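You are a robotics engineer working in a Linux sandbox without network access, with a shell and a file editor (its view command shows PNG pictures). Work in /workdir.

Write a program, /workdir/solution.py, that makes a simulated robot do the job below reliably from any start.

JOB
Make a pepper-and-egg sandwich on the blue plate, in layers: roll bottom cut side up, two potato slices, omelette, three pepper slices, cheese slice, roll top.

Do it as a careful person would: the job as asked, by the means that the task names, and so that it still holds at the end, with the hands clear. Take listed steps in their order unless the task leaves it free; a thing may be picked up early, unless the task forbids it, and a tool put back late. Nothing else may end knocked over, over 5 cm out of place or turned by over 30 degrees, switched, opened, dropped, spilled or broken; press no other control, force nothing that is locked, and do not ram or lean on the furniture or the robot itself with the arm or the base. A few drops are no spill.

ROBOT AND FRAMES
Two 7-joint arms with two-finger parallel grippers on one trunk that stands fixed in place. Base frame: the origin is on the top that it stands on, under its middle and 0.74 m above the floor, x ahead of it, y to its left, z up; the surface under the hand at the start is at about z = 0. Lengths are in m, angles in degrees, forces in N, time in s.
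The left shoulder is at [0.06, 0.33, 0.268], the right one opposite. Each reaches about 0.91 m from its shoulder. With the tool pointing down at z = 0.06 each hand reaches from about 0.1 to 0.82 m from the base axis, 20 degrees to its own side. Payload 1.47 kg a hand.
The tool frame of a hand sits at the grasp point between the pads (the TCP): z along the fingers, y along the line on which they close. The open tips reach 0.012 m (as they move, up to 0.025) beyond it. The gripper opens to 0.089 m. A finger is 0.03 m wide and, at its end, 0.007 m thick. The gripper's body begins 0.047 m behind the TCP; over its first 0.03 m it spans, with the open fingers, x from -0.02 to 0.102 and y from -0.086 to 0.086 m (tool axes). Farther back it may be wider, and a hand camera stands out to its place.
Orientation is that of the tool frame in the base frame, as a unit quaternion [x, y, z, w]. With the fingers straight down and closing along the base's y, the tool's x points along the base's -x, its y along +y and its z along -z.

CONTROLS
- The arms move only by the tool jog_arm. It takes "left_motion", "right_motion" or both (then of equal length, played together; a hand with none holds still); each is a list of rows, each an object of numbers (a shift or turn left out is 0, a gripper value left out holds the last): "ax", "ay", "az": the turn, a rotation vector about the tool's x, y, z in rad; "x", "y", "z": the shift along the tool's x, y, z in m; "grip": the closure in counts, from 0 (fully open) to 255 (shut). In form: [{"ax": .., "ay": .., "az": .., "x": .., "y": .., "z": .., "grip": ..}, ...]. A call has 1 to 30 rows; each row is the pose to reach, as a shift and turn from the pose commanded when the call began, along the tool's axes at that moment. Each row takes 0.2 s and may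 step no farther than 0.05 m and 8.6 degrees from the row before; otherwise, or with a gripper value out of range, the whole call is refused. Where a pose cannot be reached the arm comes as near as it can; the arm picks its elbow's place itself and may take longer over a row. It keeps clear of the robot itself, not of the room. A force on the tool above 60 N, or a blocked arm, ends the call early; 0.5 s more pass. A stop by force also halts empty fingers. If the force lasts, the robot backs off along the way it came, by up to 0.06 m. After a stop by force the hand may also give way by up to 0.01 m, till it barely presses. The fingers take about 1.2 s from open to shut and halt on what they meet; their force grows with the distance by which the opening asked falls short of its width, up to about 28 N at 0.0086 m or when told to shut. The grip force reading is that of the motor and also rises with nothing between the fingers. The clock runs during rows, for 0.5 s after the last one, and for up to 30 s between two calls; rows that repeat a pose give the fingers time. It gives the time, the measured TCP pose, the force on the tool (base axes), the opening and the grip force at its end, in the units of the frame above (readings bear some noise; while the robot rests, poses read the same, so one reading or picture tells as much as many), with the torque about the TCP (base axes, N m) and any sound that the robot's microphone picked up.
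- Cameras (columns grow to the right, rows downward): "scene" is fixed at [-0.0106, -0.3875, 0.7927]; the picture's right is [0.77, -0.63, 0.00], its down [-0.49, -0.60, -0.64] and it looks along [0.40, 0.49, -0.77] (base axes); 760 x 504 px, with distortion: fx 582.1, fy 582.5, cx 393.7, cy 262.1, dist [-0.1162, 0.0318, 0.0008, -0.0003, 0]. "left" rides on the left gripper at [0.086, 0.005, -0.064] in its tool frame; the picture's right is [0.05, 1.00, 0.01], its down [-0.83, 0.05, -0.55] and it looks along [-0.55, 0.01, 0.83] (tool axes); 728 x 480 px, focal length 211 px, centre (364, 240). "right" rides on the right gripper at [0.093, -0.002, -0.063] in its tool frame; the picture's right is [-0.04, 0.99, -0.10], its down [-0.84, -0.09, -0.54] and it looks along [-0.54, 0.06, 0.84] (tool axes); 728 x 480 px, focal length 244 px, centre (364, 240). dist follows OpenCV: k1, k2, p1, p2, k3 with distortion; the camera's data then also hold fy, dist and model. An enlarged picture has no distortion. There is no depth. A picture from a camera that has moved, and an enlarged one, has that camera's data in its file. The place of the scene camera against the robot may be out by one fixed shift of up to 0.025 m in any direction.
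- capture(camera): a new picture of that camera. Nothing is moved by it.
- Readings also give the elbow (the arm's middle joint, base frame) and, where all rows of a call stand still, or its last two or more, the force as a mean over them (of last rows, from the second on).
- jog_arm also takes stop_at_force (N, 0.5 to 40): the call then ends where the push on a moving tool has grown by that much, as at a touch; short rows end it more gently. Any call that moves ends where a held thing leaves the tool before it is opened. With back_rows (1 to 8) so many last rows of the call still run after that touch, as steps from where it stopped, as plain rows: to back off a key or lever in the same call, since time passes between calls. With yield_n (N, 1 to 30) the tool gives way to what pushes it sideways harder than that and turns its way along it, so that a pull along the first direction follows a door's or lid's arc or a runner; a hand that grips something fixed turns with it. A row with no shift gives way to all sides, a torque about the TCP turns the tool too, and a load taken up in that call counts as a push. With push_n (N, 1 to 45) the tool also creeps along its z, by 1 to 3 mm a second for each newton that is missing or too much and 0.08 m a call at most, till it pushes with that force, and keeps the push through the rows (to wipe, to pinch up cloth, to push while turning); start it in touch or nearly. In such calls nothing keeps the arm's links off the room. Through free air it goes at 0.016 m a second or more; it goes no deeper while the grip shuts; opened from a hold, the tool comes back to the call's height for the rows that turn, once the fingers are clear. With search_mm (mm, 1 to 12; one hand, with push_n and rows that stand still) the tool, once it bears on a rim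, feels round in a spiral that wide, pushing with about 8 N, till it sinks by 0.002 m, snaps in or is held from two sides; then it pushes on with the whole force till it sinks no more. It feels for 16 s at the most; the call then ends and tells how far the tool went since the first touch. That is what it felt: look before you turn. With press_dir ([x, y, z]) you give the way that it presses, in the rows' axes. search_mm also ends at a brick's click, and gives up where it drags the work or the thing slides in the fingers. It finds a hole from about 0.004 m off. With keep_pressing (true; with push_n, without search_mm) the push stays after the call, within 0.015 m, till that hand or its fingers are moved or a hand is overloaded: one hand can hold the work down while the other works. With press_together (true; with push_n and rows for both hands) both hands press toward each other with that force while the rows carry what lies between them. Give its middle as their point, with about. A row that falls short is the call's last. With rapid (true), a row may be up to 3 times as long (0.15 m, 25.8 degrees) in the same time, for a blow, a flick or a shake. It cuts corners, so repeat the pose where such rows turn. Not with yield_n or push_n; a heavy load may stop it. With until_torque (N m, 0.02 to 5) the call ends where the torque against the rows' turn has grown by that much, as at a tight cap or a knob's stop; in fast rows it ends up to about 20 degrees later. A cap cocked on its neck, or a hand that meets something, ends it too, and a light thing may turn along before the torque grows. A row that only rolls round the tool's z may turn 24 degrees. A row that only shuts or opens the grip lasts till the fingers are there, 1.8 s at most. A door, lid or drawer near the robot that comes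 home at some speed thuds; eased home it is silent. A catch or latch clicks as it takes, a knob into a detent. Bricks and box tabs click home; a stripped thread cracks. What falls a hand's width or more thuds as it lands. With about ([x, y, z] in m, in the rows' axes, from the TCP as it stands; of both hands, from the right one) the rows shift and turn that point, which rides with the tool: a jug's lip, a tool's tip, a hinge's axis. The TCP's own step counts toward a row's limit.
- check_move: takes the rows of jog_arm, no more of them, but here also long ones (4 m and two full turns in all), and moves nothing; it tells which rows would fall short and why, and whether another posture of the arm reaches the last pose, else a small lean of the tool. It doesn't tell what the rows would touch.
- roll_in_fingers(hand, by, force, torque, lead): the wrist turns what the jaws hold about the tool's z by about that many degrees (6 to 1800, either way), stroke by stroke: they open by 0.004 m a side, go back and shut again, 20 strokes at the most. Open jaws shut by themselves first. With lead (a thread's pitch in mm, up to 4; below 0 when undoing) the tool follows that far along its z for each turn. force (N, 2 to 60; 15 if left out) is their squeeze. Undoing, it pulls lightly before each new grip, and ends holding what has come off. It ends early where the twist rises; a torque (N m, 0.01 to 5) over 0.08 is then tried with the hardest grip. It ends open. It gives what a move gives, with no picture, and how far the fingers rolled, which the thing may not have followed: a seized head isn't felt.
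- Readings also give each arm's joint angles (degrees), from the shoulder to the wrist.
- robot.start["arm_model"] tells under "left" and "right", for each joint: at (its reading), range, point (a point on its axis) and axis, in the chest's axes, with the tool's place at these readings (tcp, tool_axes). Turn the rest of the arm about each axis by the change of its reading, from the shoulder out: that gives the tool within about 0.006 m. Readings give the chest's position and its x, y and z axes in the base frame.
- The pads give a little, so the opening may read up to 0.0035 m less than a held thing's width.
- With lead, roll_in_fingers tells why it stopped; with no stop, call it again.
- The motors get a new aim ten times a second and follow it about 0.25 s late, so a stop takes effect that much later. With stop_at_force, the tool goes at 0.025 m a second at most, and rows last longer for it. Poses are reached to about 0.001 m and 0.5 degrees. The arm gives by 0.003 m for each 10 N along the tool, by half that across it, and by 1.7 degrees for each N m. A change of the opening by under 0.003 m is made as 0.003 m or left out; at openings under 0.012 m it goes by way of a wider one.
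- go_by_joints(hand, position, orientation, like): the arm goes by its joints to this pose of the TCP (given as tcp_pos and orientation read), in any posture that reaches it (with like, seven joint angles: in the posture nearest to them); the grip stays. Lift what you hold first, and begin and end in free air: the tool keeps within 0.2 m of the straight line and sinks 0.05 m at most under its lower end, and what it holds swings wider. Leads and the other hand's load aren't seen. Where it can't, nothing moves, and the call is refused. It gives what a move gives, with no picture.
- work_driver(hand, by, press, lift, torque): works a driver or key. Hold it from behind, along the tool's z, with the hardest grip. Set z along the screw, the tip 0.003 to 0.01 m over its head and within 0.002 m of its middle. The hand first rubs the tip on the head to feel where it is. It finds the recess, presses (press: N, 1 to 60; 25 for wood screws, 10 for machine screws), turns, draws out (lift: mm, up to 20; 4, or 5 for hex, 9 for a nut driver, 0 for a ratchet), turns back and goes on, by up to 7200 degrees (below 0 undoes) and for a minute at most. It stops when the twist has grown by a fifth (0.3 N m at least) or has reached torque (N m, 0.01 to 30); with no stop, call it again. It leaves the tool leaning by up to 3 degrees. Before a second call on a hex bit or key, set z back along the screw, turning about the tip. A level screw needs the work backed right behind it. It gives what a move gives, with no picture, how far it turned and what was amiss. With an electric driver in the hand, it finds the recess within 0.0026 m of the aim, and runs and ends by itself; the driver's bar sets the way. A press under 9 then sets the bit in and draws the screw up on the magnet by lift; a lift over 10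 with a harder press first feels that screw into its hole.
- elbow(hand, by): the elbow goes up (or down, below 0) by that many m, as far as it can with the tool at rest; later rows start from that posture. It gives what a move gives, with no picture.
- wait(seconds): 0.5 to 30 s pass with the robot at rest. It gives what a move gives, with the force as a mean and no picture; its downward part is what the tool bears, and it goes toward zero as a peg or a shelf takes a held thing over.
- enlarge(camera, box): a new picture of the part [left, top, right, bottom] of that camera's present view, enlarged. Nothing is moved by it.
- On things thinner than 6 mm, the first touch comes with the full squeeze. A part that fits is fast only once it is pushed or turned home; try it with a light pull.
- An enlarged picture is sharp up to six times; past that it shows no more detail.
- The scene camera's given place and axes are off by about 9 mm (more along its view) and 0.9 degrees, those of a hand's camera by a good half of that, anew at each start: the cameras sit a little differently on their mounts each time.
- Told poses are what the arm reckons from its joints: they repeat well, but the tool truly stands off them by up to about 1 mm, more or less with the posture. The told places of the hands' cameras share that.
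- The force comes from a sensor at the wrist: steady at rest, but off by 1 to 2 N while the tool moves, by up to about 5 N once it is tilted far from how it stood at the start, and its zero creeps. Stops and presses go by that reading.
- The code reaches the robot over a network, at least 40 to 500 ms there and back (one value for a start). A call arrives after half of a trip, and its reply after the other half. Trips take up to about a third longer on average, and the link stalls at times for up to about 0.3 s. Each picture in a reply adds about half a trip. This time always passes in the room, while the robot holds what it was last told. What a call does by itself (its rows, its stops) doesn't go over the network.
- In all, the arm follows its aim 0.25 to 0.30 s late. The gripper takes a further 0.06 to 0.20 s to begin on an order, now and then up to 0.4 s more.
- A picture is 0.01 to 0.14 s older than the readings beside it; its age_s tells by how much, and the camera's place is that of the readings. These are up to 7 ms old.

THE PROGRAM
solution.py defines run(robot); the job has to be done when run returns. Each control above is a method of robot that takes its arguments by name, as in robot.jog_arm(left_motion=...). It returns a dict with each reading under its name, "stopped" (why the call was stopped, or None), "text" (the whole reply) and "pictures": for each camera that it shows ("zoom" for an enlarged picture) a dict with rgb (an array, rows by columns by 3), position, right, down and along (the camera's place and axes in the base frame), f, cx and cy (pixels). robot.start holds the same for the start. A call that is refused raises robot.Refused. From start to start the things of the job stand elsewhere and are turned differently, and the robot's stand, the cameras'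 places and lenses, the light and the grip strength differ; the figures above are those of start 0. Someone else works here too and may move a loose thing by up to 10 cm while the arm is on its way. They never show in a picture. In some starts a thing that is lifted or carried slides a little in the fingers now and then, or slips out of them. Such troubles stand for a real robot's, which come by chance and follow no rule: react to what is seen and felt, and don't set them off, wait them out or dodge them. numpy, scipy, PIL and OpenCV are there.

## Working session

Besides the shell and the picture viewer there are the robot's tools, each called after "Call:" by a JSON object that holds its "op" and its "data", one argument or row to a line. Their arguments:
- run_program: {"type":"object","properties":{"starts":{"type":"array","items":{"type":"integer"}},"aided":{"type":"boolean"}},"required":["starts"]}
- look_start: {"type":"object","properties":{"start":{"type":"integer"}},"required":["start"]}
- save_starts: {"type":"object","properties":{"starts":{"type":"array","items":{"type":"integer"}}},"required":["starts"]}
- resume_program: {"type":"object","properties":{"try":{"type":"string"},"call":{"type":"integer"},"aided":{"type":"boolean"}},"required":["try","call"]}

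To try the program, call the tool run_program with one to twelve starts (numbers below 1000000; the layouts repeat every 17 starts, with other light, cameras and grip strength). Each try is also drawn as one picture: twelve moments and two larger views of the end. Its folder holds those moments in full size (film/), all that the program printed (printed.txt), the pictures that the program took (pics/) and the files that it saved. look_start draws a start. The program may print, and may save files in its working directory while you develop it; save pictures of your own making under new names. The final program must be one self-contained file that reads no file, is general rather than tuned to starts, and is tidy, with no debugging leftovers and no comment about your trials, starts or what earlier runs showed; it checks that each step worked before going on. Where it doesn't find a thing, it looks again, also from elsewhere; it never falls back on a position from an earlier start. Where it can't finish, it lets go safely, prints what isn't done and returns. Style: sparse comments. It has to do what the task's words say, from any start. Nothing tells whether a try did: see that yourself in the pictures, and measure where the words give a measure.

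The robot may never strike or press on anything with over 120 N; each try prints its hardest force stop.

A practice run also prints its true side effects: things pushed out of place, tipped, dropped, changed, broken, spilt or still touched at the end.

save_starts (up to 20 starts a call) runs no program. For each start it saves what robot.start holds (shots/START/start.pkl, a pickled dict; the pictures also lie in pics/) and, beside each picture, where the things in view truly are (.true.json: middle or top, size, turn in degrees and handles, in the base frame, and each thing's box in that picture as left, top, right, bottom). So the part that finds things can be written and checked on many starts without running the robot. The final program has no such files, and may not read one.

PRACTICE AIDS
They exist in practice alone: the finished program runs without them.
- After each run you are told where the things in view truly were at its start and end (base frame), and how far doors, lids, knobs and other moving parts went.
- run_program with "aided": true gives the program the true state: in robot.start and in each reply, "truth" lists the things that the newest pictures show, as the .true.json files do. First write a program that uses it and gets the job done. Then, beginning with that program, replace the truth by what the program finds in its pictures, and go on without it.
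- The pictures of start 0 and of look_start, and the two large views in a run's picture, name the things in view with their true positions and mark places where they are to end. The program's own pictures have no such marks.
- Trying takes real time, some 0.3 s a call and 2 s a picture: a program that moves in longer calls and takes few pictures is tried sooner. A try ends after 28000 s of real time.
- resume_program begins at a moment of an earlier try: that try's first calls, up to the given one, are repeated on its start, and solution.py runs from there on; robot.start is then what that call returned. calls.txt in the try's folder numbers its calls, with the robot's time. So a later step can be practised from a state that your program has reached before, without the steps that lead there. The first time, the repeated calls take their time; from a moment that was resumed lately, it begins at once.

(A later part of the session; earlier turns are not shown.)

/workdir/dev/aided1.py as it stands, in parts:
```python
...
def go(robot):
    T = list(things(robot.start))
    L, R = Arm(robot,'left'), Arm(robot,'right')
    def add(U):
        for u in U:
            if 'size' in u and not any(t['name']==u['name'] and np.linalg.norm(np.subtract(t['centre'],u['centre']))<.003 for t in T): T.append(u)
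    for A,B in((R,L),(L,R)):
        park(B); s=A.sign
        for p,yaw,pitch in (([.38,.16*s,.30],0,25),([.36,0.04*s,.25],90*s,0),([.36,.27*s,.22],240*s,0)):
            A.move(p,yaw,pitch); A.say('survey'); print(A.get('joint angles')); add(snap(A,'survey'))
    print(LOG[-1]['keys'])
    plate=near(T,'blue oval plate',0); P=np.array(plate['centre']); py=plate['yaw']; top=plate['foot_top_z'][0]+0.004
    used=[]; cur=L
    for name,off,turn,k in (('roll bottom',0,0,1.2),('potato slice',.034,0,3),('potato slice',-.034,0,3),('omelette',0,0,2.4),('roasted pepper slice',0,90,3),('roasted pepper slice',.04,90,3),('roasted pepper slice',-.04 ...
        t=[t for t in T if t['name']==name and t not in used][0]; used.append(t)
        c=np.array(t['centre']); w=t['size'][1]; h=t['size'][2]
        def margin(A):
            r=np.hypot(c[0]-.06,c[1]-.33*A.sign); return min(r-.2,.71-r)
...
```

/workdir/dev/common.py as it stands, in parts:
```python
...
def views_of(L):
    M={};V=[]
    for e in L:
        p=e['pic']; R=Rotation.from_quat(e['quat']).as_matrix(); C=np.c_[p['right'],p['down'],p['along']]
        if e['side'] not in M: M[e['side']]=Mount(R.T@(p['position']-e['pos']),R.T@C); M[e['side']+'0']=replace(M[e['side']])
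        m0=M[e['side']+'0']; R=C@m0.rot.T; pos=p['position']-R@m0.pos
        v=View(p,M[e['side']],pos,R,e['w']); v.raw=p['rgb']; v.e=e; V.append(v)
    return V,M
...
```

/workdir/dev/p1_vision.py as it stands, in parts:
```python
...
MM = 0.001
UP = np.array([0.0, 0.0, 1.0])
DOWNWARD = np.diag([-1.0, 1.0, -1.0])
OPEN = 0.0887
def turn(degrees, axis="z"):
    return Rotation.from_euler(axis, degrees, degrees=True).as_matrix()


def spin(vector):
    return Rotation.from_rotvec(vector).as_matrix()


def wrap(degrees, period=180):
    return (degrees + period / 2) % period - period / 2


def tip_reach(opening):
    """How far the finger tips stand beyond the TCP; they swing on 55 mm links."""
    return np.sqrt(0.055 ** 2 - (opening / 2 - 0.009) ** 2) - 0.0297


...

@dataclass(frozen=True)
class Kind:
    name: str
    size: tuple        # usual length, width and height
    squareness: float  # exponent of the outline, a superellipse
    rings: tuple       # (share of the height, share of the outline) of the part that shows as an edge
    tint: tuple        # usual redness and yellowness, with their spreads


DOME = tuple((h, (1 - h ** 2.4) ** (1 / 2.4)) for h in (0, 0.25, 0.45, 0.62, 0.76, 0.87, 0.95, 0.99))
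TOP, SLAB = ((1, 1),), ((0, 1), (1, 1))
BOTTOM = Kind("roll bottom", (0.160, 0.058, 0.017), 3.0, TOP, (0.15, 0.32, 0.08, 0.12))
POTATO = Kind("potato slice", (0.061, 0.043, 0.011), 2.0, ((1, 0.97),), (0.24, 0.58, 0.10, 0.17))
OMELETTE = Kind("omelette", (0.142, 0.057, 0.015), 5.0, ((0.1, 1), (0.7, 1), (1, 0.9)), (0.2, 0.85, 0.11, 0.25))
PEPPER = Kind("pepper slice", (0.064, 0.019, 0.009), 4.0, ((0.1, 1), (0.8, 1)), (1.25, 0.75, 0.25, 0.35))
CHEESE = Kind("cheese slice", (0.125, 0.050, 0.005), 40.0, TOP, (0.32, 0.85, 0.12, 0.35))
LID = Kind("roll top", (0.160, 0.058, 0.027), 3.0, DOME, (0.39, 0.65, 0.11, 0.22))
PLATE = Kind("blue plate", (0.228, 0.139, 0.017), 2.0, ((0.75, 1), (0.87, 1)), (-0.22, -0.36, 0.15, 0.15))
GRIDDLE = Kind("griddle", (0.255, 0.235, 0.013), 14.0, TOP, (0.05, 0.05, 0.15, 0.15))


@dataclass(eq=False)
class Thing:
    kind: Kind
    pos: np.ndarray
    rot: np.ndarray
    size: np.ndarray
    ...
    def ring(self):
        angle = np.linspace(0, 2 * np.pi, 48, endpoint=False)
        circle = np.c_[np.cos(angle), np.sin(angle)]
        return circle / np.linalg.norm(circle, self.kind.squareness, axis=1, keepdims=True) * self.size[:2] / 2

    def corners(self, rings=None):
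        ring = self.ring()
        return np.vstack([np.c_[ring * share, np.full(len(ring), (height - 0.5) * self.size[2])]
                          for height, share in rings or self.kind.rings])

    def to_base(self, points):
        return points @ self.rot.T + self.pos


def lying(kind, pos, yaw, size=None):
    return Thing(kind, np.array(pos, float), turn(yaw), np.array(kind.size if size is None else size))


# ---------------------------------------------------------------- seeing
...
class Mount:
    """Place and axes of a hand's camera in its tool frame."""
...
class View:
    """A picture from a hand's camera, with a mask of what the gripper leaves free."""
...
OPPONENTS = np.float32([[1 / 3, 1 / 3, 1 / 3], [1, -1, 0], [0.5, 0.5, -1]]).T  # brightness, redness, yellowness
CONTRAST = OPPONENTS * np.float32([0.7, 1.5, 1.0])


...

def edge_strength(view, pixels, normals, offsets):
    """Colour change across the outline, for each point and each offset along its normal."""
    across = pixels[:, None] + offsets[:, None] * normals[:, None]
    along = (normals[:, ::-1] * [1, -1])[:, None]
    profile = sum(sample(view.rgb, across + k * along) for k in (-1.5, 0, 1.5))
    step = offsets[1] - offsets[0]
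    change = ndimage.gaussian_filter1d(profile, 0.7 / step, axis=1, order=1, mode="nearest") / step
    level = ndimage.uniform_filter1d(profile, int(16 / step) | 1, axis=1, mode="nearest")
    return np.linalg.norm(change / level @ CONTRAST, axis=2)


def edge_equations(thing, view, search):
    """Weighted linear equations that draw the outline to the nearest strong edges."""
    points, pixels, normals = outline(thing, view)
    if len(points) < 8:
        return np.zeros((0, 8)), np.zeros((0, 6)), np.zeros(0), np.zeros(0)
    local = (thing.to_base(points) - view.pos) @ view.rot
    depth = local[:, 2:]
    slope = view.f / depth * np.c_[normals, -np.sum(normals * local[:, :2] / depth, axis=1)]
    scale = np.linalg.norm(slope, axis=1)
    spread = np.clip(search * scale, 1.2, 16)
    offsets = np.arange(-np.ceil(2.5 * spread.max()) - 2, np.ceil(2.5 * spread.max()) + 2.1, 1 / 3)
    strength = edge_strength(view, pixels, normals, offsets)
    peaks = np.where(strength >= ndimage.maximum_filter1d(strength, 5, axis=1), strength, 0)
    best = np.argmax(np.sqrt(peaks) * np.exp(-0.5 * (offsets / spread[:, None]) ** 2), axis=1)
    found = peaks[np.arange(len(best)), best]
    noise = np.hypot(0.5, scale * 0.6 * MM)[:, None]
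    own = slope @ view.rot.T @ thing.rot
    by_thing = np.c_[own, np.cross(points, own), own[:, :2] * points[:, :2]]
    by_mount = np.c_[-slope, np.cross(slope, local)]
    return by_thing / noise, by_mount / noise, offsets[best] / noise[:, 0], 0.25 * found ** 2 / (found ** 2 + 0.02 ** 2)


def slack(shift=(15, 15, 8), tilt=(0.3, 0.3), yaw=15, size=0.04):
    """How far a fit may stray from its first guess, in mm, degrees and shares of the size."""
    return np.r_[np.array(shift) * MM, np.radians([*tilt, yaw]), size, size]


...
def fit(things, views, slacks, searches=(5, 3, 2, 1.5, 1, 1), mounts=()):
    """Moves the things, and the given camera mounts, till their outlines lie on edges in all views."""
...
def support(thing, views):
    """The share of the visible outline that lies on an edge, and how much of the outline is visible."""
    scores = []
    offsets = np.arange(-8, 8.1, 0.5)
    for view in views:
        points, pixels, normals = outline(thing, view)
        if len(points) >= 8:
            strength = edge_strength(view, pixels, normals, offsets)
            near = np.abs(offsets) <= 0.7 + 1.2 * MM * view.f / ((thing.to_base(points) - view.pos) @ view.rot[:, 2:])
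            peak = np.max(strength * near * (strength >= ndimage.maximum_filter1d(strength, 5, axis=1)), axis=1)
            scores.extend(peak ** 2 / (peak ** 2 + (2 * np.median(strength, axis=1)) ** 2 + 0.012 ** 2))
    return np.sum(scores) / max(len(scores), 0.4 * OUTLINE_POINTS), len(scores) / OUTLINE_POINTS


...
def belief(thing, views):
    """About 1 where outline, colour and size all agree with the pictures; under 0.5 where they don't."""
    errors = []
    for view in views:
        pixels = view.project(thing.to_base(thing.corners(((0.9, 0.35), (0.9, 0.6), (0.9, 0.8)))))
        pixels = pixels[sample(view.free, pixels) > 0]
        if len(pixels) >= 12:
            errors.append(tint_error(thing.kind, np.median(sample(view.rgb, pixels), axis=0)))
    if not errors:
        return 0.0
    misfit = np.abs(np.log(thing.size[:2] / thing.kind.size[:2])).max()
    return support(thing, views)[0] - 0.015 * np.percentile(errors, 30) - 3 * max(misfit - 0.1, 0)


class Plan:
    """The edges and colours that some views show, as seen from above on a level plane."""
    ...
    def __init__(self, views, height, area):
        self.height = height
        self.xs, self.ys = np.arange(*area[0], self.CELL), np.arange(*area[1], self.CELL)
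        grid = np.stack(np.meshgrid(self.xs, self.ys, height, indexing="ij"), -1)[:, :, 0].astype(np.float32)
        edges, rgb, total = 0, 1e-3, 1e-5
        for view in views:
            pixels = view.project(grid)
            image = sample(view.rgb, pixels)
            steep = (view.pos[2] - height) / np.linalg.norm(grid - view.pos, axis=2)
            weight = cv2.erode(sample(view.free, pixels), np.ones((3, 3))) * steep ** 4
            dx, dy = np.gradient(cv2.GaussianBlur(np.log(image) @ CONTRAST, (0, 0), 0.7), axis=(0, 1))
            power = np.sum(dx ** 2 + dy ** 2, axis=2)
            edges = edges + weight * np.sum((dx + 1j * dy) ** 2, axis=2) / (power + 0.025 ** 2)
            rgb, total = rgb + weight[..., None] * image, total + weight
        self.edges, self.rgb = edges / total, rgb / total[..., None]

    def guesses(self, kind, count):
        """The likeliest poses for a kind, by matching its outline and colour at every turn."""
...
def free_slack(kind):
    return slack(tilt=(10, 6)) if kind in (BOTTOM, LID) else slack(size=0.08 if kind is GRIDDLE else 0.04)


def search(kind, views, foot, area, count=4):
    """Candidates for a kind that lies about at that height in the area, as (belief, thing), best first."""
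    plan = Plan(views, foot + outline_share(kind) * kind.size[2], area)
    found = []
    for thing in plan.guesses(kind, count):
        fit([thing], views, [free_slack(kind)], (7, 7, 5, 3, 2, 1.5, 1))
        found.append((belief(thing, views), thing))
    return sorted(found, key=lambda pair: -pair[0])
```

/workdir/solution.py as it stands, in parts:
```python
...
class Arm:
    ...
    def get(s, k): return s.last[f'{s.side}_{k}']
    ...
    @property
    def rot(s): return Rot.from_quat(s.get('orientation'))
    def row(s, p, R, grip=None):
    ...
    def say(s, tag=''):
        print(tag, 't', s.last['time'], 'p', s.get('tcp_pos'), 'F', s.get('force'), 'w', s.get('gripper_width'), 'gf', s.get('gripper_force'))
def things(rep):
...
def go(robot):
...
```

```bash
cd /workdir/dev && python3 - <<'E'
s=open('p1_vision.py').read()
a=s.index('@dataclass(frozen=True)'); b=s.index('@dataclass(eq=False)\nclass Thing')
s=s[:a]+'''@dataclass(frozen=True)
class Kind:
    name: str
    size: tuple                        # usual length, width and height
    squareness: float                  # exponent of the outline, a superellipse
    rings: tuple                       # (share of the height, share of the outline) of what shows as its edge
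    tint: tuple                        # usual redness and yellowness, then their spreads
    rough: float = 1.2 * MM            # how far the true outline strays from the model
    contrast: tuple = (0.7, 1.5, 1.0)  # what brightness, redness and yellowness count for at its edge


DOME = tuple((h, (1 - h ** 2.4) ** (1 / 2.4)) for h in (0, 0.25, 0.45, 0.62, 0.76, 0.87, 0.95, 0.99))
FACE, SLAB = ((1, 1),), ((0, 1), (1, 1))
PILLOW = ((0.15, 1), (0.85, 1), (1, 0.93))
BOTTOM = Kind("roll bottom", (0.160, 0.058, 0.017), 3.0, FACE, (0.15, 0.32, 0.08, 0.12))
POTATO = Kind("potato slice", (0.061, 0.043, 0.011), 2.0, ((0.97, 0.97),), (0.24, 0.58, 0.10, 0.17), 1.5 * MM)
OMELETTE = Kind("omelette", (0.140, 0.057, 0.015), 5.0, PILLOW, (0.2, 0.85, 0.11, 0.25), 2.5 * MM)
PEPPER = Kind("pepper slice", (0.064, 0.019, 0.009), 4.0, PILLOW, (1.25, 0.75, 0.25, 0.35), 1.5 * MM, (0, 1, 0))
CHEESE = Kind("cheese slice", (0.125, 0.050, 0.005), 40.0, ((0.9, 1),), (0.32, 0.85, 0.12, 0.35))
LID = Kind("roll top", (0.160, 0.058, 0.027), 3.0, DOME, (0.39, 0.65, 0.10, 0.2), 1.5 * MM)
PLATE = Kind("blue plate", (0.228, 0.139, 0.017), 2.0, ((0.78, 1), (0.9, 1)), (-0.22, -0.36, 0.15, 0.15),
             contrast=(0.1, 1, 1))
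GRIDDLE = Kind("griddle", (0.255, 0.233, 0.013), 14.0, ((0.9, 1),), (0.05, 0.05, 0.15, 0.15), 3 * MM)


'''+s[b:]
s=s.replace("def edge_strength(view,","def edge_strength(kind, view,").replace("edge_strength(view,","edge_strength(thing.kind, view,")
s=s.replace("    return np.linalg.norm(change / level @ CONTRAST, axis=2)","""    if kind is PEPPER:
        level = level[..., :1]
    return np.linalg.norm(change / level @ OPPONENTS * kind.contrast, axis=2)""")
s=s.replace("CONTRAST = OPPONENTS * np.float32([0.7, 1.5, 1.0])\n","").replace("np.log(image) @ CONTRAST","np.log(image) @ OPPONENTS * np.float32(Kind.contrast)")
s=s.replace("scale * 0.6 * MM","scale * thing.kind.rough / 2").replace("0.7 + 1.2 * MM * view.f","0.7 + thing.kind.rough * view.f")
s=s.replace("spread = np.clip(search * scale, 1.2, 16)","spread = np.clip(max(search, thing.kind.rough) * scale, 1.2, 16)")
s=s.replace("(7, 7, 5, 3, 2, 1.5, 1))","(15, 15, 10, 5, 3) if kind is GRIDDLE else (7, 7, 5, 3, 2, 1.5, 1))")
open('p1_vision.py','w').write(s)
E
python3 t3.py '006*' '004*' | cut -c5-
```

```text
start0 plate 0.90 0.70 | griddl 0.74/0.59[268. 237.]-0 | roll b 0.92/0.55 | roll t 0.79/0.74 | omelet 0.78/0.83 | cheese 0.86/0.58 | potato 0.83/0.59 | pepper 0.87/0.18 4.1
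start10 plate 0.91 0.81 | griddl 0.77/0.51[264. 219.]0 | roll b 0.86/0.50 | roll t 0.74/0.62 | omelet 0.85/0.65 | cheese 0.76/0.41 | potato 0.74/0.58 | pepper 0.89/0.17 4.1
start9 plate 0.95 0.84 | griddl 0.74/0.56[247. 223.]-0 | roll b 0.93/0.62 | roll t 0.71/0.67 | omelet 0.83/0.62 | cheese 0.84/0.59 | potato 0.85/0.59 | pepper 0.81/0.24 4.1
start1 plate 0.92 0.88 | griddl 0.73/0.60[256. 239.]-1 | roll b 0.85/0.42 | roll t 0.80/0.75 | omelet 0.78/0.70 | cheese 0.83/0.60 | potato 0.85/0.59 | pepper 0.83/0.20 5.2
start10 plate 0.90 0.88 | griddl 0.74/0.48[265. 218.]1 | roll b 0.83/0.50 | roll t 0.76/0.54 | omelet 0.76/0.63 | cheese 0.83/0.43 | potato 0.74/0.53 | pepper 0.90/0.17 5.3
start13 plate 0.95 0.88 | griddl 0.78/0.48[259. 223.]2 | roll b 0.97/0.60 | roll t 0.80/0.84 | omelet 0.83/0.84 | cheese 0.87/0.64 | potato 0.88/0.56 | pepper 0.92/0.25 5.1
start14 plate 0.91 0.82 | griddl 0.70/0.51[248. 246.]-0 | roll b 0.94/0.53 | roll t 0.78/0.76 | omelet 0.81/0.76 | cheese 0.89/0.61 | potato 0.86/0.55 | pepper 0.91/0.21 5.2
start15 plate 0.93 0.89 | griddl 0.80/0.55[251. 250.]-1 | roll b 0.96/0.59 | roll t 0.76/0.84 | omelet 0.85/0.66 | cheese 0.92/0.63 | potato 0.87/0.52 | pepper 0.90/0.25 5.1
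start16 plate 0.92 0.87 | griddl 0.72/0.58[263. 242.]0 | roll b 0.94/0.54 | roll t 0.76/0.80 | omelet 0.75/0.68 | cheese 0.82/0.60 | potato 0.86/0.55 | pepper 0.85/0.08 4.9
start17 plate 0.92 0.88 | griddl 0.65/0.52[257. 238.]-1 | roll b 0.89/0.47 | roll t 0.78/0.77 | omelet 0.74/0.80 | cheese 0.87/0.54 | potato 0.86/0.59 | pepper 0.83/0.10 5.1
start3 plate 0.95 0.86 | griddl 0.65/0.47[246. 224.]1 | roll b 0.95/0.51 | roll t 0.67/0.88 | omelet 0.78/0.82 | cheese 0.85/0.59 | potato 0.84/0.57 | pepper 0.87/0.40 5.2
start4 plate 0.94 0.87 | griddl 0.80/0.53[250. 235.]2 | roll b 0.93/0.64 | roll t 0.67/0.68 | omelet 0.76/0.64 | cheese 0.86/0.49 | potato 0.88/0.38 | pepper 0.90/0.18 5.3
start9 plate 0.94 0.88 | griddl 0.73/0.56[248. 223.]-1 | roll b 0.93/0.55 | roll t 0.68/0.78 | omelet 0.80/0.73 | cheese 0.87/0.56 | potato 0.86/0.57 | pepper 0.85/0.23 5.1
 plate     [ 0.   0.1 -1.2  0.3  0.4 -0.1  1.2] [0.6 0.4 1.  0.3 0.2 1.  0.3] [1.2 0.6 2.7 0.9 0.9 1.7 1.8]
 bottom    [ 0.2  0.3 -0.5  0.1  0.1  0.   0.8] [0.5 0.5 0.7 0.2 0.6 0.4 0.6] [1.2 1.2 1.5 0.5 0.9 1.1 1.7]
 top       [-0.4 -0.1  0.3  0.3  0.1 -1.1 -0.3] [0.4 0.6 1.  0.4 1.5 0.6 0.3] [1.3 0.9 2.2 0.8 2.7 2.  1. ]
ette       [-0.2  0.2  0.5  0.3  0.2 -3.4 -2.3] [0.8 1.  1.2 0.3 0.1 1.1 1. ] [1.6 1.8 3.1 0.7 0.3 5.6 3.8]
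se slice   [-0.2 -0.1  0.   0.1  0.2  0.3  0.2] [0.6 0.7 1.2 0.3 0.1 0.5 0.5] [1.2 1.7 2.2 0.5 0.4 1.1 1.1]
to slice   [ 0.1  0.  -0.4 -1.   0.2 -0.1  0.1] [0.8 0.9 1.3 0.7 0.1 0.6 0.4] [2.6 2.3 2.7 2.5 0.6 1.6 0.8]
er slice   [-0.3  0.4  1.4  0.   0.2 -1.4 -0.2] [0.8 0.9 1.2 0.5 0.2 0.9 0.6] [2.2 2.8 4.  1.  0.6 3.5 1.3]
```

```bash
cd /workdir/dev && python3 - <<'E'
s=open('p1_vision.py').read()
s=s.replace("- 3 * max(misfit - 0.1, 0)","- 25 * max(misfit - 0.04, 0) ** 2")
s=s.replace('(0.140, 0.057, 0.015)','(0.139, 0.056, 0.015)').replace('(0.064, 0.019, 0.009), 4.0, PILLOW','(0.063, 0.019, 0.009), 4.0, PILLOW').replace('((0.78, 1), (0.9, 1))','((0.72, 1), (0.84, 1))').replace("PILLOW = ((0.15, 1), (0.85, 1), (1, 0.93))","PILLOW = ((0.25, 1), (0.9, 1), (1, 0.95))")
s=s.replace('''        return points @ self.rot.T + self.pos
''','''        return points @ self.rot.T + self.pos

    def distance(self, points):
        """How far the points lie outside the footprint; below 0 inside."""
        hull = cv2.convexHull((self.to_base(self.corners(SLAB))[:, :2] / MM).astype(np.float32))
        return np.array([-cv2.pointPolygonTest(hull, (x / MM, y / MM), True) * MM for x, y, *_ in points])
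''')
open('p1_vision.py','w').write(s)
E
cat > p2_task.py <<'E'


# ---------------------------------------------------------------- moving

class Setback(Exception):
    """A step did not work, but may on another go."""


POSTS = np.array([[0.06, 0.33], [0.06, -0.33], [0.03, 0.0]])  # the arms' columns and the mast between them
FAR_LIMIT = 0.6                                               # the hand's camera stays short of the wall
TRAVEL_HEIGHT = 0.17


def downward(yaw, pitch=0.0):
    return turn(yaw) @ DOWNWARD @ turn(pitch, "y")


class Hand:
    def __init__(self, robot, side):
        self.robot, self.side, self.reply = robot, side, robot.start
        self.sign = 1 if side == "left" else -1
        self.shoulder = np.array([0.06, 0.33 * self.sign])
        self.asked = self.opening
        picture = robot.capture(camera=side)["pictures"][side]
        axes = Rotation.from_matrix(np.c_[picture["right"], picture["down"], picture["along"]]).as_matrix()
        self.told = Mount(self.rot.T @ (picture["position"] - self.pos), self.rot.T @ axes)
        self.mount = replace(self.told)

    def read(self, name):
        return np.array(self.reply[f"{self.side}_{name}"], float)

    @property
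    def pos(self):
        return self.read("tcp_pos")

    @property
    def rot(self):
        return Rotation.from_quat(self.read("orientation")).as_matrix()

    @property
    def opening(self):
        return float(self.read("gripper_width"))

    @property
    def squeeze(self):
        return float(self.read("gripper_force"))

    @property
    def holds(self):
        return self.squeeze > 0.7 or self.opening > self.asked + 1.2 * MM

    def look(self):
        picture = self.robot.capture(camera=self.side)["pictures"][self.side]
        rot = np.c_[picture["right"], picture["down"], picture["along"]] @ self.told.rot.T
        return View(picture, self.mount, picture["position"] - rot @ self.told.pos, rot, self.opening)

    def ease(self, pos):
        """How far a place lies inside the ring that this hand reaches from above."""
        radius = np.linalg.norm(pos[:2] - self.shoulder)
        return min(radius - 0.2, 0.71 - radius, 0.06)

    def bearing(self, pos):
        dx, dy = pos[:2] - self.shoulder
        return np.degrees(np.arctan2(dy, dx))

    def wrist(self, pos, rot):
        """About where the last joint stands in that pose, with the elbow up."""
        yaw = np.degrees(np.arctan2(-rot[1, 0], -rot[0, 0]))
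        return self.sign * (yaw - self.bearing(pos)) % 360 - 180

    def awkwardness(self, pos, rot):
        wrist, camera = self.wrist(pos, rot), (pos + 0.12 * rot[:, 0])[:2]
        return (abs(wrist + 70) / 180 + max(abs(wrist) - 160, 0) / 10 + 100 * max(camera[0] - FAR_LIMIT, 0)
                + 60 * max(0.16 - np.linalg.norm(POSTS - camera, axis=1).min(), 0))

    def either_way(self, pos, rot):
        """Of the two orientations that grip alike, the handier one."""
        return min((rot, rot @ turn(180)), key=lambda option: self.awkwardness(pos, option))

    def jog(self, rows, **options):
        self.reply = self.robot.jog_arm(**{f"{self.side}_motion": rows}, **options)
        return not self.reply["stopped"]

    def glide(self, pos, rot=None, step=0.04, **options):
        """Goes along a straight line, turning the way the wrist allows. False if it was stopped."""
        pos, rot = np.array(pos, float), self.rot if rot is None else rot
        start, start_rot = self.pos, self.rot
        joint = self.read("joint angles")[6]
        wrist = joint + wrap(self.wrist(start, start_rot) - joint, 360)
        goal = (self.wrist(pos, rot) + 200) % 360 - 200
        yaw = self.bearing(pos) - self.bearing(start) + self.sign * (goal - wrist)
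        lean = Rotation.from_matrix((turn(yaw) @ start_rot).T @ rot).as_rotvec()
        rows = max(np.linalg.norm(pos - start) / step, (abs(yaw) + np.degrees(np.linalg.norm(lean))) / 7.5)
        if options:
            shares = np.linspace(0, 1, int(rows) + 2)[1:]
        else:
            shares = (1 - np.cos(np.linspace(0, np.pi, int(rows * np.pi / 2) + 3)[1:])) / 2
        for part in np.array_split(shares, np.ceil(len(shares) / 30)):
            poses = [(start + share * (pos - start), turn(share * yaw) @ start_rot @ spin(share * lean))
                     for share in part]
            if not self.jog([self.row(*pose) for pose in poses], **options):
                return False
            if not self.is_at(*poses[-1]):
                raise Setback(f"the {self.side} hand does not reach {pos.round(3)}")
        return True

    def row(self, pos, rot):
        values = *(self.rot.T @ (pos - self.pos)), *Rotation.from_matrix(self.rot.T @ rot).as_rotvec()
        return dict(zip(("x", "y", "z", "ax", "ay", "az"), map(float, values)))

    def is_at(self, pos, rot):
        return np.linalg.norm(pos - self.pos) < 0.008 and Rotation.from_matrix(self.rot.T @ rot).magnitude() < 0.05

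    def move(self, pos, rot=None, step=0.04):
        if not self.glide(pos, rot, step):
            raise Setback(f"the {self.side} hand was {self.reply['stopped']}")

    def raise_elbow(self):
        if abs(self.read("joint angles")[2]) > 25:
            try:
                self.reply = self.robot.elbow(hand=self.side, by=0.3)
            except self.robot.Refused:
                pass

    def travel(self, pos, rot):
        """Takes the empty hand to a pose by way of free air."""
        self.rise(TRAVEL_HEIGHT - 0.03)
        above = np.r_[pos[:2], max(pos[2], TRAVEL_HEIGHT)]
        self.raise_elbow()
        try:
            self.move(above, rot)
        except Setback:
            self.raise_elbow()
            self.move(above, rot)
        self.raise_elbow()
        if above[2] > pos[2]:
            self.move(pos, rot)

    def rise(self, height):
        if self.pos[2] < height - 0.005:
            self.move(np.r_[self.pos[:2], height], step=0.025)

    def park(self):
        pos, rot = np.array([0.33, 0.54 * self.sign, 0.27]), downward(110 * self.sign)
        if not self.is_at(pos, rot):
            self.travel(pos, rot)

    def feel(self, pos, force=2.0, step=1.5 * MM):
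        """Creeps toward a place; tells whether it touched something on the way."""
        return not self.glide(pos, step=step, stop_at_force=force)

    def set_opening(self, opening):
        self.asked = min(opening, OPEN)
        if not self.jog([{"grip": float(255 * (1 - self.asked / OPEN))}] * 3):
            self.reply = self.robot.wait(seconds=0.8)

    def pinch(self, width, soft):
        """Closes on a thing with a few newtons only. Bread gives, so it is closed on step by step."""
        for opening in width - MM * np.array((1, 4.1, 7.2, 10.3) if soft else (2, 3.3, 4.6, 5.9)):
            if not soft and self.asked < opening + 3 * MM:
                self.set_opening(opening + 5 * MM)
            self.set_opening(opening)
            if self.squeeze > (2.2 if soft else 2.7):
                break
        return self.squeeze > 1.2


# ---------------------------------------------------------------- the job

# Each layer: what it is, and where it goes along the roll.
LAYERS = ((BOTTOM, (0,)), (POTATO, (-0.034, 0.034)), (OMELETTE, (0,)), (PEPPER, (0, -0.039, 0.039)),
          (CHEESE, (0,)), (LID, (0,)))
WANTED = {PLATE: 1, GRIDDLE: 1, **{kind: len(places) for kind, places in LAYERS}}
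WORK_AREA = ((0.09, 0.68), (-0.52, 0.47))
SURVEY = (((0.39, 0.12, 0.30), 0, 22), ((0.37, 0.0, 0.27), 90, 0),
          ((0.37, 0.13, 0.27), 170, 12), ((0.36, 0.20, 0.22), 255, 10))  # for the left hand; mirrored for the right
SURE = 0.55
FLOOR = 4 * MM  # of the plate and the griddle, over their feet


def coincide(a, b):
    """Whether two finds are one and the same thing."""
    alike = 0.7 < a.size[0] / b.size[0] < 1.4 and (a.kind is b.kind or PEPPER not in (a.kind, b.kind))
    return alike and a.distance([b.pos])[0] < 0 and b.distance([a.pos])[0] < 0


def finger_prints(pos, rot, opening):
    """Points round the finger tips."""
    return np.array([[x, side * (opening / 2 + y), 0] for side in (-1, 1) for y in (0, 0.01)
                     for x in (-0.015, 0, 0.015)]) @ rot.T + pos


class Cook:
    def __init__(self, robot):
        self.hands = [Hand(robot, "right"), Hand(robot, "left")]
        self.hand = self.hands[0]
        self.things = []
        self.stack = []
        self.board = 0.0

    def known(self, kind):
        return [thing for thing in self.things if thing.kind is kind]

    def use(self, hand):
        for other in self.hands:
            if other is not hand:
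                other.park()
        self.hand = hand

    def use_hand_for(self, pos):
        self.use(max(self.hands, key=lambda hand: hand.ease(pos) + 0.01 * hand.sign * pos[1]
                     + 0.001 * (hand is self.hand)))

    # -------- finding things

    def survey_views(self, shift):
        views = []
        for hand in self.hands:
            self.use(hand)
            hand.park()
            for pos, yaw, pitch in SURVEY:
                hand.travel((pos + np.array(shift)) * [1, hand.sign, 1], downward(yaw * hand.sign, pitch))
                views.append(hand.look())
        return views

    def calibrate(self, views):
        """Finds the plate, and from it how the cameras truly sit."""
        mounts = [hand.mount for hand in self.hands]
        for view in views[::len(SURVEY)]:
            for hand in self.hands:
                hand.mount.pos, hand.mount.rot = hand.told.pos, hand.told.rot
            plate = Plan([view], 0.02, WORK_AREA).guesses(PLATE, 1)[0]
            fit([plate], views, [slack((20, 20, 15))], (15, 15, 10, 8, 5, 3, 2, 1, 1), mounts)
            if sum(support(plate, [view])[0] < SURE for view in views) <= 1:
                self.board = plate.foot
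                return True
        return False

    def first_survey(self):
        for shift in ((0, 0, 0), (-0.04, 0.02, 0.02), (0.04, -0.04, 0)):
            views = self.survey_views(shift)
            if self.calibrate(views):
                self.update(views, WORK_AREA)
                things = [thing for thing in self.things if thing.kind is not GRIDDLE]
                fit(things, views, [free_slack(thing.kind) for thing in things], (3, 2, 1.5, 1, 1),
                    [hand.mount for hand in self.hands])
                return
        raise Setback("the blue plate is not to be seen")

    def update(self, views, area):
        """Forgets what has left its place, and searches the area for all that is missing."""
        self.things = [thing for thing in self.things
                       if support(thing, views)[1] < 0.8 or belief(thing, views) > SURE - 0.05]
        found = []
        for kind, count in WANTED.items():
            if len(self.known(kind)) + sum(thing.kind is kind for thing in self.stack) < count:
                for height in {CHEESE: (0.024, 0), PLATE: (0,), GRIDDLE: (0,)}.get(kind, (0.002,)):
                    found += search(kind, views, self.board + height, area, count + 4)
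        for score, thing in sorted(found, key=lambda pair: -pair[0]):
            others = self.things + self.stack
            if (score > SURE and sum(other.kind is thing.kind for other in others) < WANTED[thing.kind]
                    and not any(coincide(thing, other) for other in others)):
                self.things.append(thing)

    def look_around(self, place):
        centre = np.r_[np.clip(place[:2], (0.27, -0.42), (0.48, 0.36)), 0.2]
        if self.hand.ease(centre) < 0.02:
            self.use_hand_for(centre)
        views = []
        for wrist in (40, 110, 180):
            self.hand.travel(centre, downward(self.hand.bearing(centre) + self.hand.sign * wrist))
            views.append(self.hand.look())
        self.update(views, [(middle - 0.22, middle + 0.22) for middle in place[:2]])

    def find(self, kind):
        """A loose thing of that kind, the one with the most room round it."""
        for shift in ((0.03, 0.08, -0.03), (-0.05, 0.02, -0.04)):
            if not self.known(kind):
                self.update(self.survey_views(shift), WORK_AREA)
        if not self.known(kind):
            raise Setback(f"no {kind.name} is to be seen")
        return max(self.known(kind), key=lambda thing: self.plan_grip(thing)[0] if kind is not PLATE else 0)

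    def lose(self, thing, place, why):
        if thing in self.things:
            self.things.remove(thing)
        self.hand.rise(TRAVEL_HEIGHT - 0.03)
        self.hand.set_opening(OPEN)
        self.look_around(place)
        raise Setback(f"the {thing.kind.name} {why}")

    # -------- picking

    def room(self, thing, points):
        """The least distance from the points to whatever stands round the thing."""
        room = 1.0
        for other in self.things + self.stack:
            if other is not thing and other.top > thing.foot + 3 * MM and np.linalg.norm(other.pos - thing.pos) < 0.3:
                distance = other.distance(points)
                if other.kind in (PLATE, GRIDDLE):
                    distance = np.abs(distance + 5 * MM) - 5 * MM
                room = min(room, distance.min())
        return room

    def plan_grip(self, thing):
        """The best grip as (merit, middle, orientation, width, gap beside each finger)."""
        angles = {POTATO: (0, 25, -25, 50, -50, 90), PEPPER: (0, 90)}.get(thing.kind, (0,))
        options = []
        for angle in angles:
            rot = thing.rot @ downward(angle)
            width = 2 * np.max(thing.ring() @ turn(angle)[:2, 1])
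            for shift in (0, -0.005, 0.005, -0.01, 0.01) if thing.kind is PEPPER else (0,):
                pos = thing.pos + shift * rot[:, 0]
                for gap in (0.007, 0.005, 0.0035):
                    room = self.room(thing, finger_prints(pos, rot, width + 2 * gap))
                    merit = min(room, 3 * MM) + 0.5 * gap - 0.15 * abs(shift) - abs(angle) / 30 * MM
                    options.append((merit, pos, rot, width, gap))
        return max(options, key=lambda option: option[0])

    def approach(self, thing):
        """Hovers over the thing and measures it from close by."""
        _, pos, rot, _, _ = self.plan_grip(thing)
        self.use_hand_for(pos)
        rot = self.hand.either_way(pos, rot)
        self.hand.travel(pos - rot[:, 2] * (0.05 + thing.size[2] / 2), rot)
        view, before = self.hand.look(), thing.pos
        fit([thing], [view], [slack((4, 4, 0.7), (0.5, 0.5), 4, 0.02)], (3, 2, 1.5, 1))
        if belief(thing, [view]) < SURE - 0.1 or np.linalg.norm(thing.pos - before) > 0.007:
            self.lose(thing, before, "is no longer where it was seen")

    def pick(self, thing):
        """Grips the thing; returns its pose in the tool's frame."""
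        self.approach(thing)
        hand = self.hand
        _, pos, rot, width, gap = self.plan_grip(thing)
        rot = max((rot, rot @ turn(180)), key=lambda option: option[:, 0] @ hand.rot[:, 0])
        up, height = -rot[:, 2], thing.size[2]
        foot = pos - up * height / 2
        wide = min(width + 2 * gap, OPEN)
        closed = tip_reach(width - 4 * MM)
        if thing.kind is CHEESE:
            hand.set_opening(0.025)
            hand.move(foot + up * (height + tip_reach(0.025) + 0.007), rot, 0.02)
            if not hand.feel(foot + up * tip_reach(0.025) - up * MM):
                self.lose(thing, pos, "is not felt where it was seen")
            foot = foot + up * ((hand.pos - foot) @ up - tip_reach(0.025) - height)
            thing.pos = foot + up * height / 2
            hand.move(hand.pos + up * 0.003)
            hand.set_opening(wide)
            touched = hand.feel(foot + up * (tip_reach(width) - 0.3 * MM))
        else:
            hand.set_opening(wide)
            hand.move(foot + up * (height + tip_reach(wide) + 0.004), rot, 0.02)
            touched = hand.feel(foot + up * (tip_reach(wide) - 3 * MM), step=2 * MM)
        if touched:
            hand.move(hand.pos + up * (closed - tip_reach(wide) + 0.7 * MM))
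        elif thing.kind is not CHEESE:
            hand.move(foot + up * (closed + MM))
        if (hand.pos - foot) @ up - closed > max(0.75 * height, 3 * MM):
            self.lose(thing, pos, "has something in the fingers' way")
        if not hand.pinch(width, thing.kind in (BOTTOM, LID)):
            hand.set_opening(wide)
            self.lose(thing, pos, "was not caught")
        self.things.remove(thing)
        return replace(thing, pos=hand.rot.T @ (thing.pos - hand.pos) * [1, 0, 1], rot=hand.rot.T @ thing.rot)

    # -------- placing

    def in_hand(self, held):
        return replace(held, pos=self.hand.pos + self.hand.rot @ held.pos, rot=self.hand.rot @ held.rot)

    def carry(self, held, pos, rot, step):
        for _ in range(3):
            arrived = self.hand.glide(pos, rot, step)
            if not arrived:
                self.hand.reply = self.hand.robot.wait(seconds=0.6)
            if not self.hand.holds:
                self.lose(held, self.hand.pos, "slipped out of the fingers")
            if arrived:
                return
        raise Setback(f"the {held.kind.name} cannot be carried on")

    def target(self, thing, along):
        """Where that thing is to lie."""
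        below = [other for other in self.stack if other.kind is not thing.kind]
        base = below[0] if below else self.find(PLATE)
        level = max(other.top for other in below) if below else base.foot + FLOOR
        pos = np.r_[(base.pos + along * base.rot[:, 0])[:2], level + thing.size[2] / 2]
        return lying(thing.kind, pos, base.yaw + 90 * (thing.kind is PEPPER), thing.size)

    def tool_pose(self, held, target):
        rot = target.rot @ held.rot.T
        if held.kind is POTATO:
            rot = turn(wrap(target.yaw - np.degrees(np.arctan2(rot[1, 0], rot[0, 0])))) @ rot
        near = np.linalg.norm((self.hand.pos - target.pos)[:2]) < 0.03
        rot = min((rot, turn(180) @ rot), key=lambda option: self.hand.awkwardness(target.pos, option)
                  - (0.5 if near else 0.1) * option[:, 0] @ self.hand.rot[:, 0])
        return target.pos - rot @ held.pos, rot

    def place(self, held, target):
        hand = self.hand
        pos, rot = self.tool_pose(held, target)
        highest = max(thing.top for thing in self.things + self.stack + [self.in_hand(held)])
        height = pos[2] - target.foot + highest + 0.022
        self.carry(held, np.r_[hand.pos[:2], height], None, 0.015)
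        self.carry(held, np.r_[pos[:2], height], rot, 0.035)

        view, thing = hand.look(), self.in_hand(held)
        fit([thing], [view], [slack((6, 2, 4), (1, 6), 2, 0.005)], (4, 3, 2, 1.5, 1))
        if belief(thing, [view]) > SURE - 0.1:
            held = replace(thing, pos=hand.rot.T @ (thing.pos - hand.pos), rot=hand.rot.T @ thing.rot)
        pos, rot = self.tool_pose(held, target)
        self.carry(held, pos + UP * 0.008, rot, 0.01)
        hand.feel(pos - UP * 0.004, 1.8, 1.2 * MM)
        thing = self.in_hand(held)
        hand.set_opening(max(hand.opening, held.size[1]) + 0.008)
        hand.move(hand.pos + UP * 0.065, step=0.015)
        hand.set_opening(OPEN)
        return thing

    def check(self, thing, target):
        view = self.hand.look()
        thing = lying(thing.kind, np.r_[thing.pos[:2], target.pos[2]], thing.yaw, thing.size)
        fit([thing], [view], [slack((5, 5, 1.5), (2, 2), 5, 0.01)], (3, 2, 1.5, 1))
        if belief(thing, [view]) < SURE - 0.2:
            self.lose(thing, target.pos, "is not seen where it was laid")
        self.stack.append(thing)

    def add(self, kind, along):
        for attempt in range(8):
            try:
                thing = self.find(kind)
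                target = self.target(thing, along)
                return self.check(self.place(self.pick(thing), target), target)
            except Setback as setback:
                print(f"Trying again: {setback}.")
        raise Setback(f"the {kind.name} could not be laid")


def run(robot):
    cook = Cook(robot)
    try:
        cook.first_survey()
        for kind, places in LAYERS:
            for along in places:
                cook.add(kind, along)
    except (Setback, robot.Refused) as setback:
        print(f"Not finished: {setback}.")
    cook.hand.park()
E
cat > p3_dev.py <<'E'


# ---- dev logging
import pickle, sys
LOG=[]; TRUTH=[]; TXT=[]
def note(*a): TXT.append(' '.join(map(str,a)))
def mm(v): return '['+' '.join(f'{x*1000:.1f}' for x in v)+']'
TN={'pepper slice':'roasted pepper slice','blue plate':'blue oval plate','griddle':'black griddle'}
def err(t):
    c=[u for u in TRUTH if u['name']==TN.get(t.kind.name,t.kind.name)]
    s=f'{t.kind.name} {mm(t.pos)} y{t.yaw:.0f} t{t.tilt:.0f} s{mm(t.size[:2])}'
    if not c: return s
    u=min(c,key=lambda u:np.linalg.norm(u['centre']-t.pos))
    return s+f" ERR {mm(t.pos-u['centre'])} y{wrap(t.yaw-u['yaw']):.0f} t{t.tilt-u['tilt']:.0f}"
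_look=Hand.look
def look(self):
    class Rb:
        def capture(_,camera):
            r=robot.capture(camera=camera); p=dict(r['pictures'][camera]); p['rgb']=cv2.imencode('.png',p['rgb'])[1]
            TRUTH[:]=[t for t in r.get('truth',[]) if 'size' in t]
            LOG.append(dict(tag=tag,side=camera,pic=p,pos=self.pos,quat=self.read('orientation'),w=self.opening,truth=list(TRUTH),mount=(self.mount.pos,self.mount.rot),fits=[]))
            return r
    tag=sys._getframe(1).f_code.co_name.replace('survey_views','survey')
    robot=self.robot; self.robot=Rb()
    try: v=_look(self)
    finally: self.robot=robot
    v.index=len(LOG)-1
    return v
Hand.look=look
_belief=belief
def belief(t,views):
    b=_belief(t,views); who=sys._getframe(1).f_code.co_name
    if who not in('search','update','<listcomp>','<lambda>','<genexpr>','settle'):
        note(f'  #{views[-1].index} {who} b{b:.2f}',err(t)); LOG[views[-1].index]['fits'].append((t.kind.name,t.pos,t.rot,t.size))
    return b
def wrapm(cls,name,after):
    f=getattr(cls,name)
    def g(self,*a,**k):
        r=f(self,*a,**k); after(self,r,*a,**k); return r
    setattr(cls,name,g)
def state(h): return f"t{h.reply['time']} {mm(h.pos)} w{h.opening*1000:.1f}/{h.asked*1000:.1f} g{h.squeeze} Fz{h.read('force')[2]}"
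wrapm(Hand,'feel',lambda s,r,pos,*a,**k:note('  feel',r,'left',mm(s.pos-pos),state(s)))
wrapm(Hand,'pinch',lambda s,r,w,*a:note(f'  pinch {w*1000:.1f}',r,state(s),s.side,s.read('joint angles').round().astype(int)))
wrapm(Hand,'jog',lambda s,r,rows,**k:(not r and not k) and note('  STOP',s.reply['stopped'][:75],state(s)))
wrapm(Cook,'carry',lambda s,r,h,pos,*a:note('  carry',mm(s.hand.pos-pos),state(s.hand)))
def upd(s,r,views,*a,**k):
    note('update',[v.index for v in views])
    TRUTH[:]=sum((LOG[v.index]['truth'] for v in views),[])
    for t in s.things+s.stack:
        note(f'    b{_belief(t,views):.2f}','S' if t in s.stack else '',err(t))
        for v in views: LOG[v.index]['fits'].append((t.kind.name,t.pos,t.rot,t.size))
wrapm(Cook,'update',upd)
_print=print
def print(*a): note('PRINT',*a); _print(*a)
_run=run
def run(robot):
    try: _run(robot)
    finally:
        pickle.dump(LOG,open('log.pkl','wb')); open('notes.txt','w').write('\n'.join(TXT)+'\n')
E
cat > mk.sh <<'E'
cd /workdir/dev; cat p1_vision.py p2_task.py > ../solution.py; [ "$1" = final ] || cat p3_dev.py $1 >> ../solution.py; python3 -m py_compile ../solution.py; rm -rf ../__pycache__
E
bash mk.sh; df -h /workdir | tail -1; du -sh ../runs
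```

```text
/dev/vda        252G  1.8G   80G   3% /
313M	../runs
```

Call:
{"op": "run_program", "data": {
  "starts": [0,10,14],
  "aided": true
}}

```text
start 0: the program ran to its end; ended at 433 s after 238 calls; force stops 0; side effects: none; picture: runs/007_start0/film.png
truly, at the start (base frame, m): roll bottom middle [0.545, 0.188, 0.009], turned 91.0 degrees; potato slice middle [0.345, -0.279, 0.021], turned -19.0 degrees; potato slice middle [0.44, -0.273, 0.021], turned -7.0 degrees; omelette middle [0.261, -0.18, 0.023], turned 91.0 degrees; roasted pepper slice middle [0.33, -0.156, 0.02], turned -48.0 degrees; roasted pepper slice middle [0.376, -0.144, 0.02], turned 125.0 degrees; roasted pepper slice middle [0.446, -0.178, 0.02], turned -83.0 degrees; cheese slice middle [0.245, 0.243, 0.038], turned 107.0 degrees; roll top middle [0.169, 0.214, 0.019], turned 90.0 degrees; blue oval plate middle [0.312, 0.048, 0.02], turned -74.0 degrees; beech cutting board middle [0.34, 0.001, 0.006], turned -89.0 degrees; black griddle middle [0.339, -0.207, 0.018], turned 87.0 degrees; cheddar block middle [0.242, 0.247, 0.024], turned 97.0 degrees
truly, at the end (base frame, m): roll bottom middle [0.311, 0.048, 0.025], turned 105.0 degrees; potato slice middle [0.301, 0.083, 0.039], turned -27.0 degrees; potato slice middle [0.319, 0.017, 0.039], turned 81.0 degrees; omelette middle [0.31, 0.049, 0.052], turned 105.0 degrees; roasted pepper slice middle [0.31, 0.048, 0.064], turned 15.0 degrees; roasted pepper slice middle [0.32, 0.011, 0.064], turned -164.0 degrees; roasted pepper slice middle [0.299, 0.086, 0.064], turned 15.0 degrees; cheese slice middle [0.31, 0.048, 0.071], turned 105.0 degrees; roll top middle [0.168, 0.214, 0.019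], turned 90.0 degrees; blue oval plate middle [0.312, 0.048, 0.02], turned -74.0 degrees; napkin middle [0.152, -0.535, 0.017], its own corners [[0.2, -0.508, 0.001], [0.248, -0.583, 0.001], [0.148, -0.604, 0.001], [0.072, -0.41, 0.001]], 33% lying open; cheddar block middle [0.242, 0.247, 0.024], turned 98.0 degrees; black griddle middle [0.339, -0.207, 0.018], turned 87.0 degrees
Trying again: the potato slice is no longer where it was seen.
Trying again: the right hand does not reach [0.158 0.213 0.17 ].
Trying again: the right hand does not reach [0.158 0.213 0.17 ].
Trying again: the right hand does not reach [0.158 0.213 0.17 ].
Trying again: the right hand does not reach [0.158 0.213 0.17 ].
Trying again: the right hand does not reach [0.158 0.213 0.17 ].
Trying again: the right hand does not reach [0.158 0.213 0.17 ].
Trying again: the right hand does not reach [0.158 0.213 0.17 ].
Trying again: the right hand does not reach [0.158 0.213 0.17 ].
Not finished: the roll top could not be laid.

start 10: the program ran to its end; ended at 1310 s after 538 calls; force stops 0; side effects: sub pepper broken; picture: runs/007_start10/film.png
truly, at the start (base frame, m): roll bottom middle [0.49, 0.315, 0.011], turned 37.0 degrees; potato slice middle [0.441, -0.333, 0.013], turned -48.0 degrees; potato slice middle [0.51, -0.335, 0.013], turned -142.0 degrees; omelette middle [0.352, -0.291, 0.015], turned 119.0 degrees; roasted pepper slice middle [0.39, -0.217, 0.011], turned -117.0 degrees; roasted pepper slice middle [0.451, -0.228, 0.011], turned -94.0 degrees; roasted pepper slice middle [0.51, -0.233, 0.011], turned -50.0 degrees; cheese slice middle [0.29, 0.18, 0.029], turned 0.0 degrees; roll top middle [0.227, -0.001, 0.013], turned 102.0 degrees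; blue oval plate middle [0.374, -0.043, 0.011], turned -71.0 degrees; cheddar block middle [0.29, 0.183, 0.015], turned 160.0 degrees; beech cutting board middle [0.394, -0.045, -0.003], turned -85.0 degrees; black griddle middle [0.421, -0.277, 0.01], turned 101.0 degrees
truly, at the end (base frame, m): roll bottom middle [0.375, -0.047, 0.016], turned 110.0 degrees; potato slice middle [0.363, -0.015, 0.031], turned -119.0 degrees; omelette middle [0.374, -0.046, 0.044], turned 110.0 degrees; roasted pepper slice middle [0.387, -0.083, 0.056], turned -160.0 degrees; roasted pepper slice middle [0.373, -0.048, 0.056], turned 20.0 degrees; cheese slice middle [0.29, 0.18, 0.029], turned 0.0 degrees; roll top middle [0.227, -0.001, 0.013], turned 102.0 degrees; blue oval plate middle [0.374, -0.043, 0.011], turned -71.0 degrees; napkin middle [0.23, -0.624, 0.008], its own corners [[0.275, -0.591, -0.008], [0.331, -0.661, -0.008], [0.235, -0.692, -0.008], [0.137, -0.508, -0.008]], 33% lying open; black griddle middle [0.421, -0.277, 0.01], turned 101.0 degrees; cheddar block middle [0.29, 0.183, 0.015], turned 160.0 degrees
Trying again: the pepper slice was not caught.
Trying again: no pepper slice is to be seen.
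Trying again: no pepper slice is to be seen.
Trying again: no pepper slice is to be seen.
Trying again: no pepper slice is to be seen.
Trying again: no pepper slice is to be seen.
Trying again: no pepper slice is to be seen.
Trying again: no pepper slice is to be seen.
Not finished: the pepper slice could not be laid.

start 14: the program ran to its end; ended at 673 s after 291 calls; force stops 0; side effects: none; picture: runs/007_start14/film.png
truly, at the start (base frame, m): roll bottom middle [0.436, 0.239, 0.012], turned -35.0 degrees; potato slice middle [0.343, -0.29, 0.013], turned -120.0 degrees; potato slice middle [0.41, -0.312, 0.013], turned -22.0 degrees; omelette middle [0.253, -0.256, 0.015], turned 89.0 degrees; roasted pepper slice middle [0.319, -0.198, 0.012], turned -82.0 degrees; roasted pepper slice middle [0.367, -0.191, 0.012], turned 112.0 degrees; roasted pepper slice middle [0.418, -0.155, 0.012], turned 105.0 degrees; cheese slice middle [0.229, 0.207, 0.03], turned 113.0 degrees; roll top middle [0.317, 0.23, 0.017], turned 98.0 degrees; blue oval plate middle [0.283, 0.022, 0.012], turned -102.0 degrees; black griddle middle [0.322, -0.243, 0.01], turned 97.0 degrees; cheddar block middle [0.224, 0.208, 0.015], turned 107.0 degrees; beech cutting board middle [0.312, -0.016, -0.002], turned -88.0 degrees
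truly, at the end (base frame, m): roll bottom middle [0.284, 0.022, 0.017], turned -101.0 degrees; omelette middle [0.283, 0.024, 0.045], turned 78.0 degrees; cheese slice middle [0.229, 0.207, 0.03], turned 113.0 degrees; roll top middle [0.317, 0.23, 0.017], turned 98.0 degrees; blue oval plate middle [0.283, 0.022, 0.012], turned -102.0 degrees; napkin middle [0.135, -0.587, 0.009], its own corners [[0.182, -0.557, -0.007], [0.234, -0.629, -0.007], [0.136, -0.656, -0.007], [0.048, -0.467, -0.007]], 33% lying open; black griddle middle [0.322, -0.243, 0.01], turned 97.0 degrees; cheddar block middle [0.224, 0.208, 0.015], turned 107.0 degrees
Trying again: the omelette has something in the fingers' way.
Trying again: the pepper slice has something in the fingers' way.
Trying again: the pepper slice has something in the fingers' way.
Trying again: the pepper slice has something in the fingers' way.
Trying again: the pepper slice has something in the fingers' way.
Trying again: the pepper slice has something in the fingers' way.
Trying again: the pepper slice has something in the fingers' way.
Trying again: the pepper slice has something in the fingers' way.
Trying again: the pepper slice has something in the fingers' way.
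Not finished: the pepper slice could not be laid.
```

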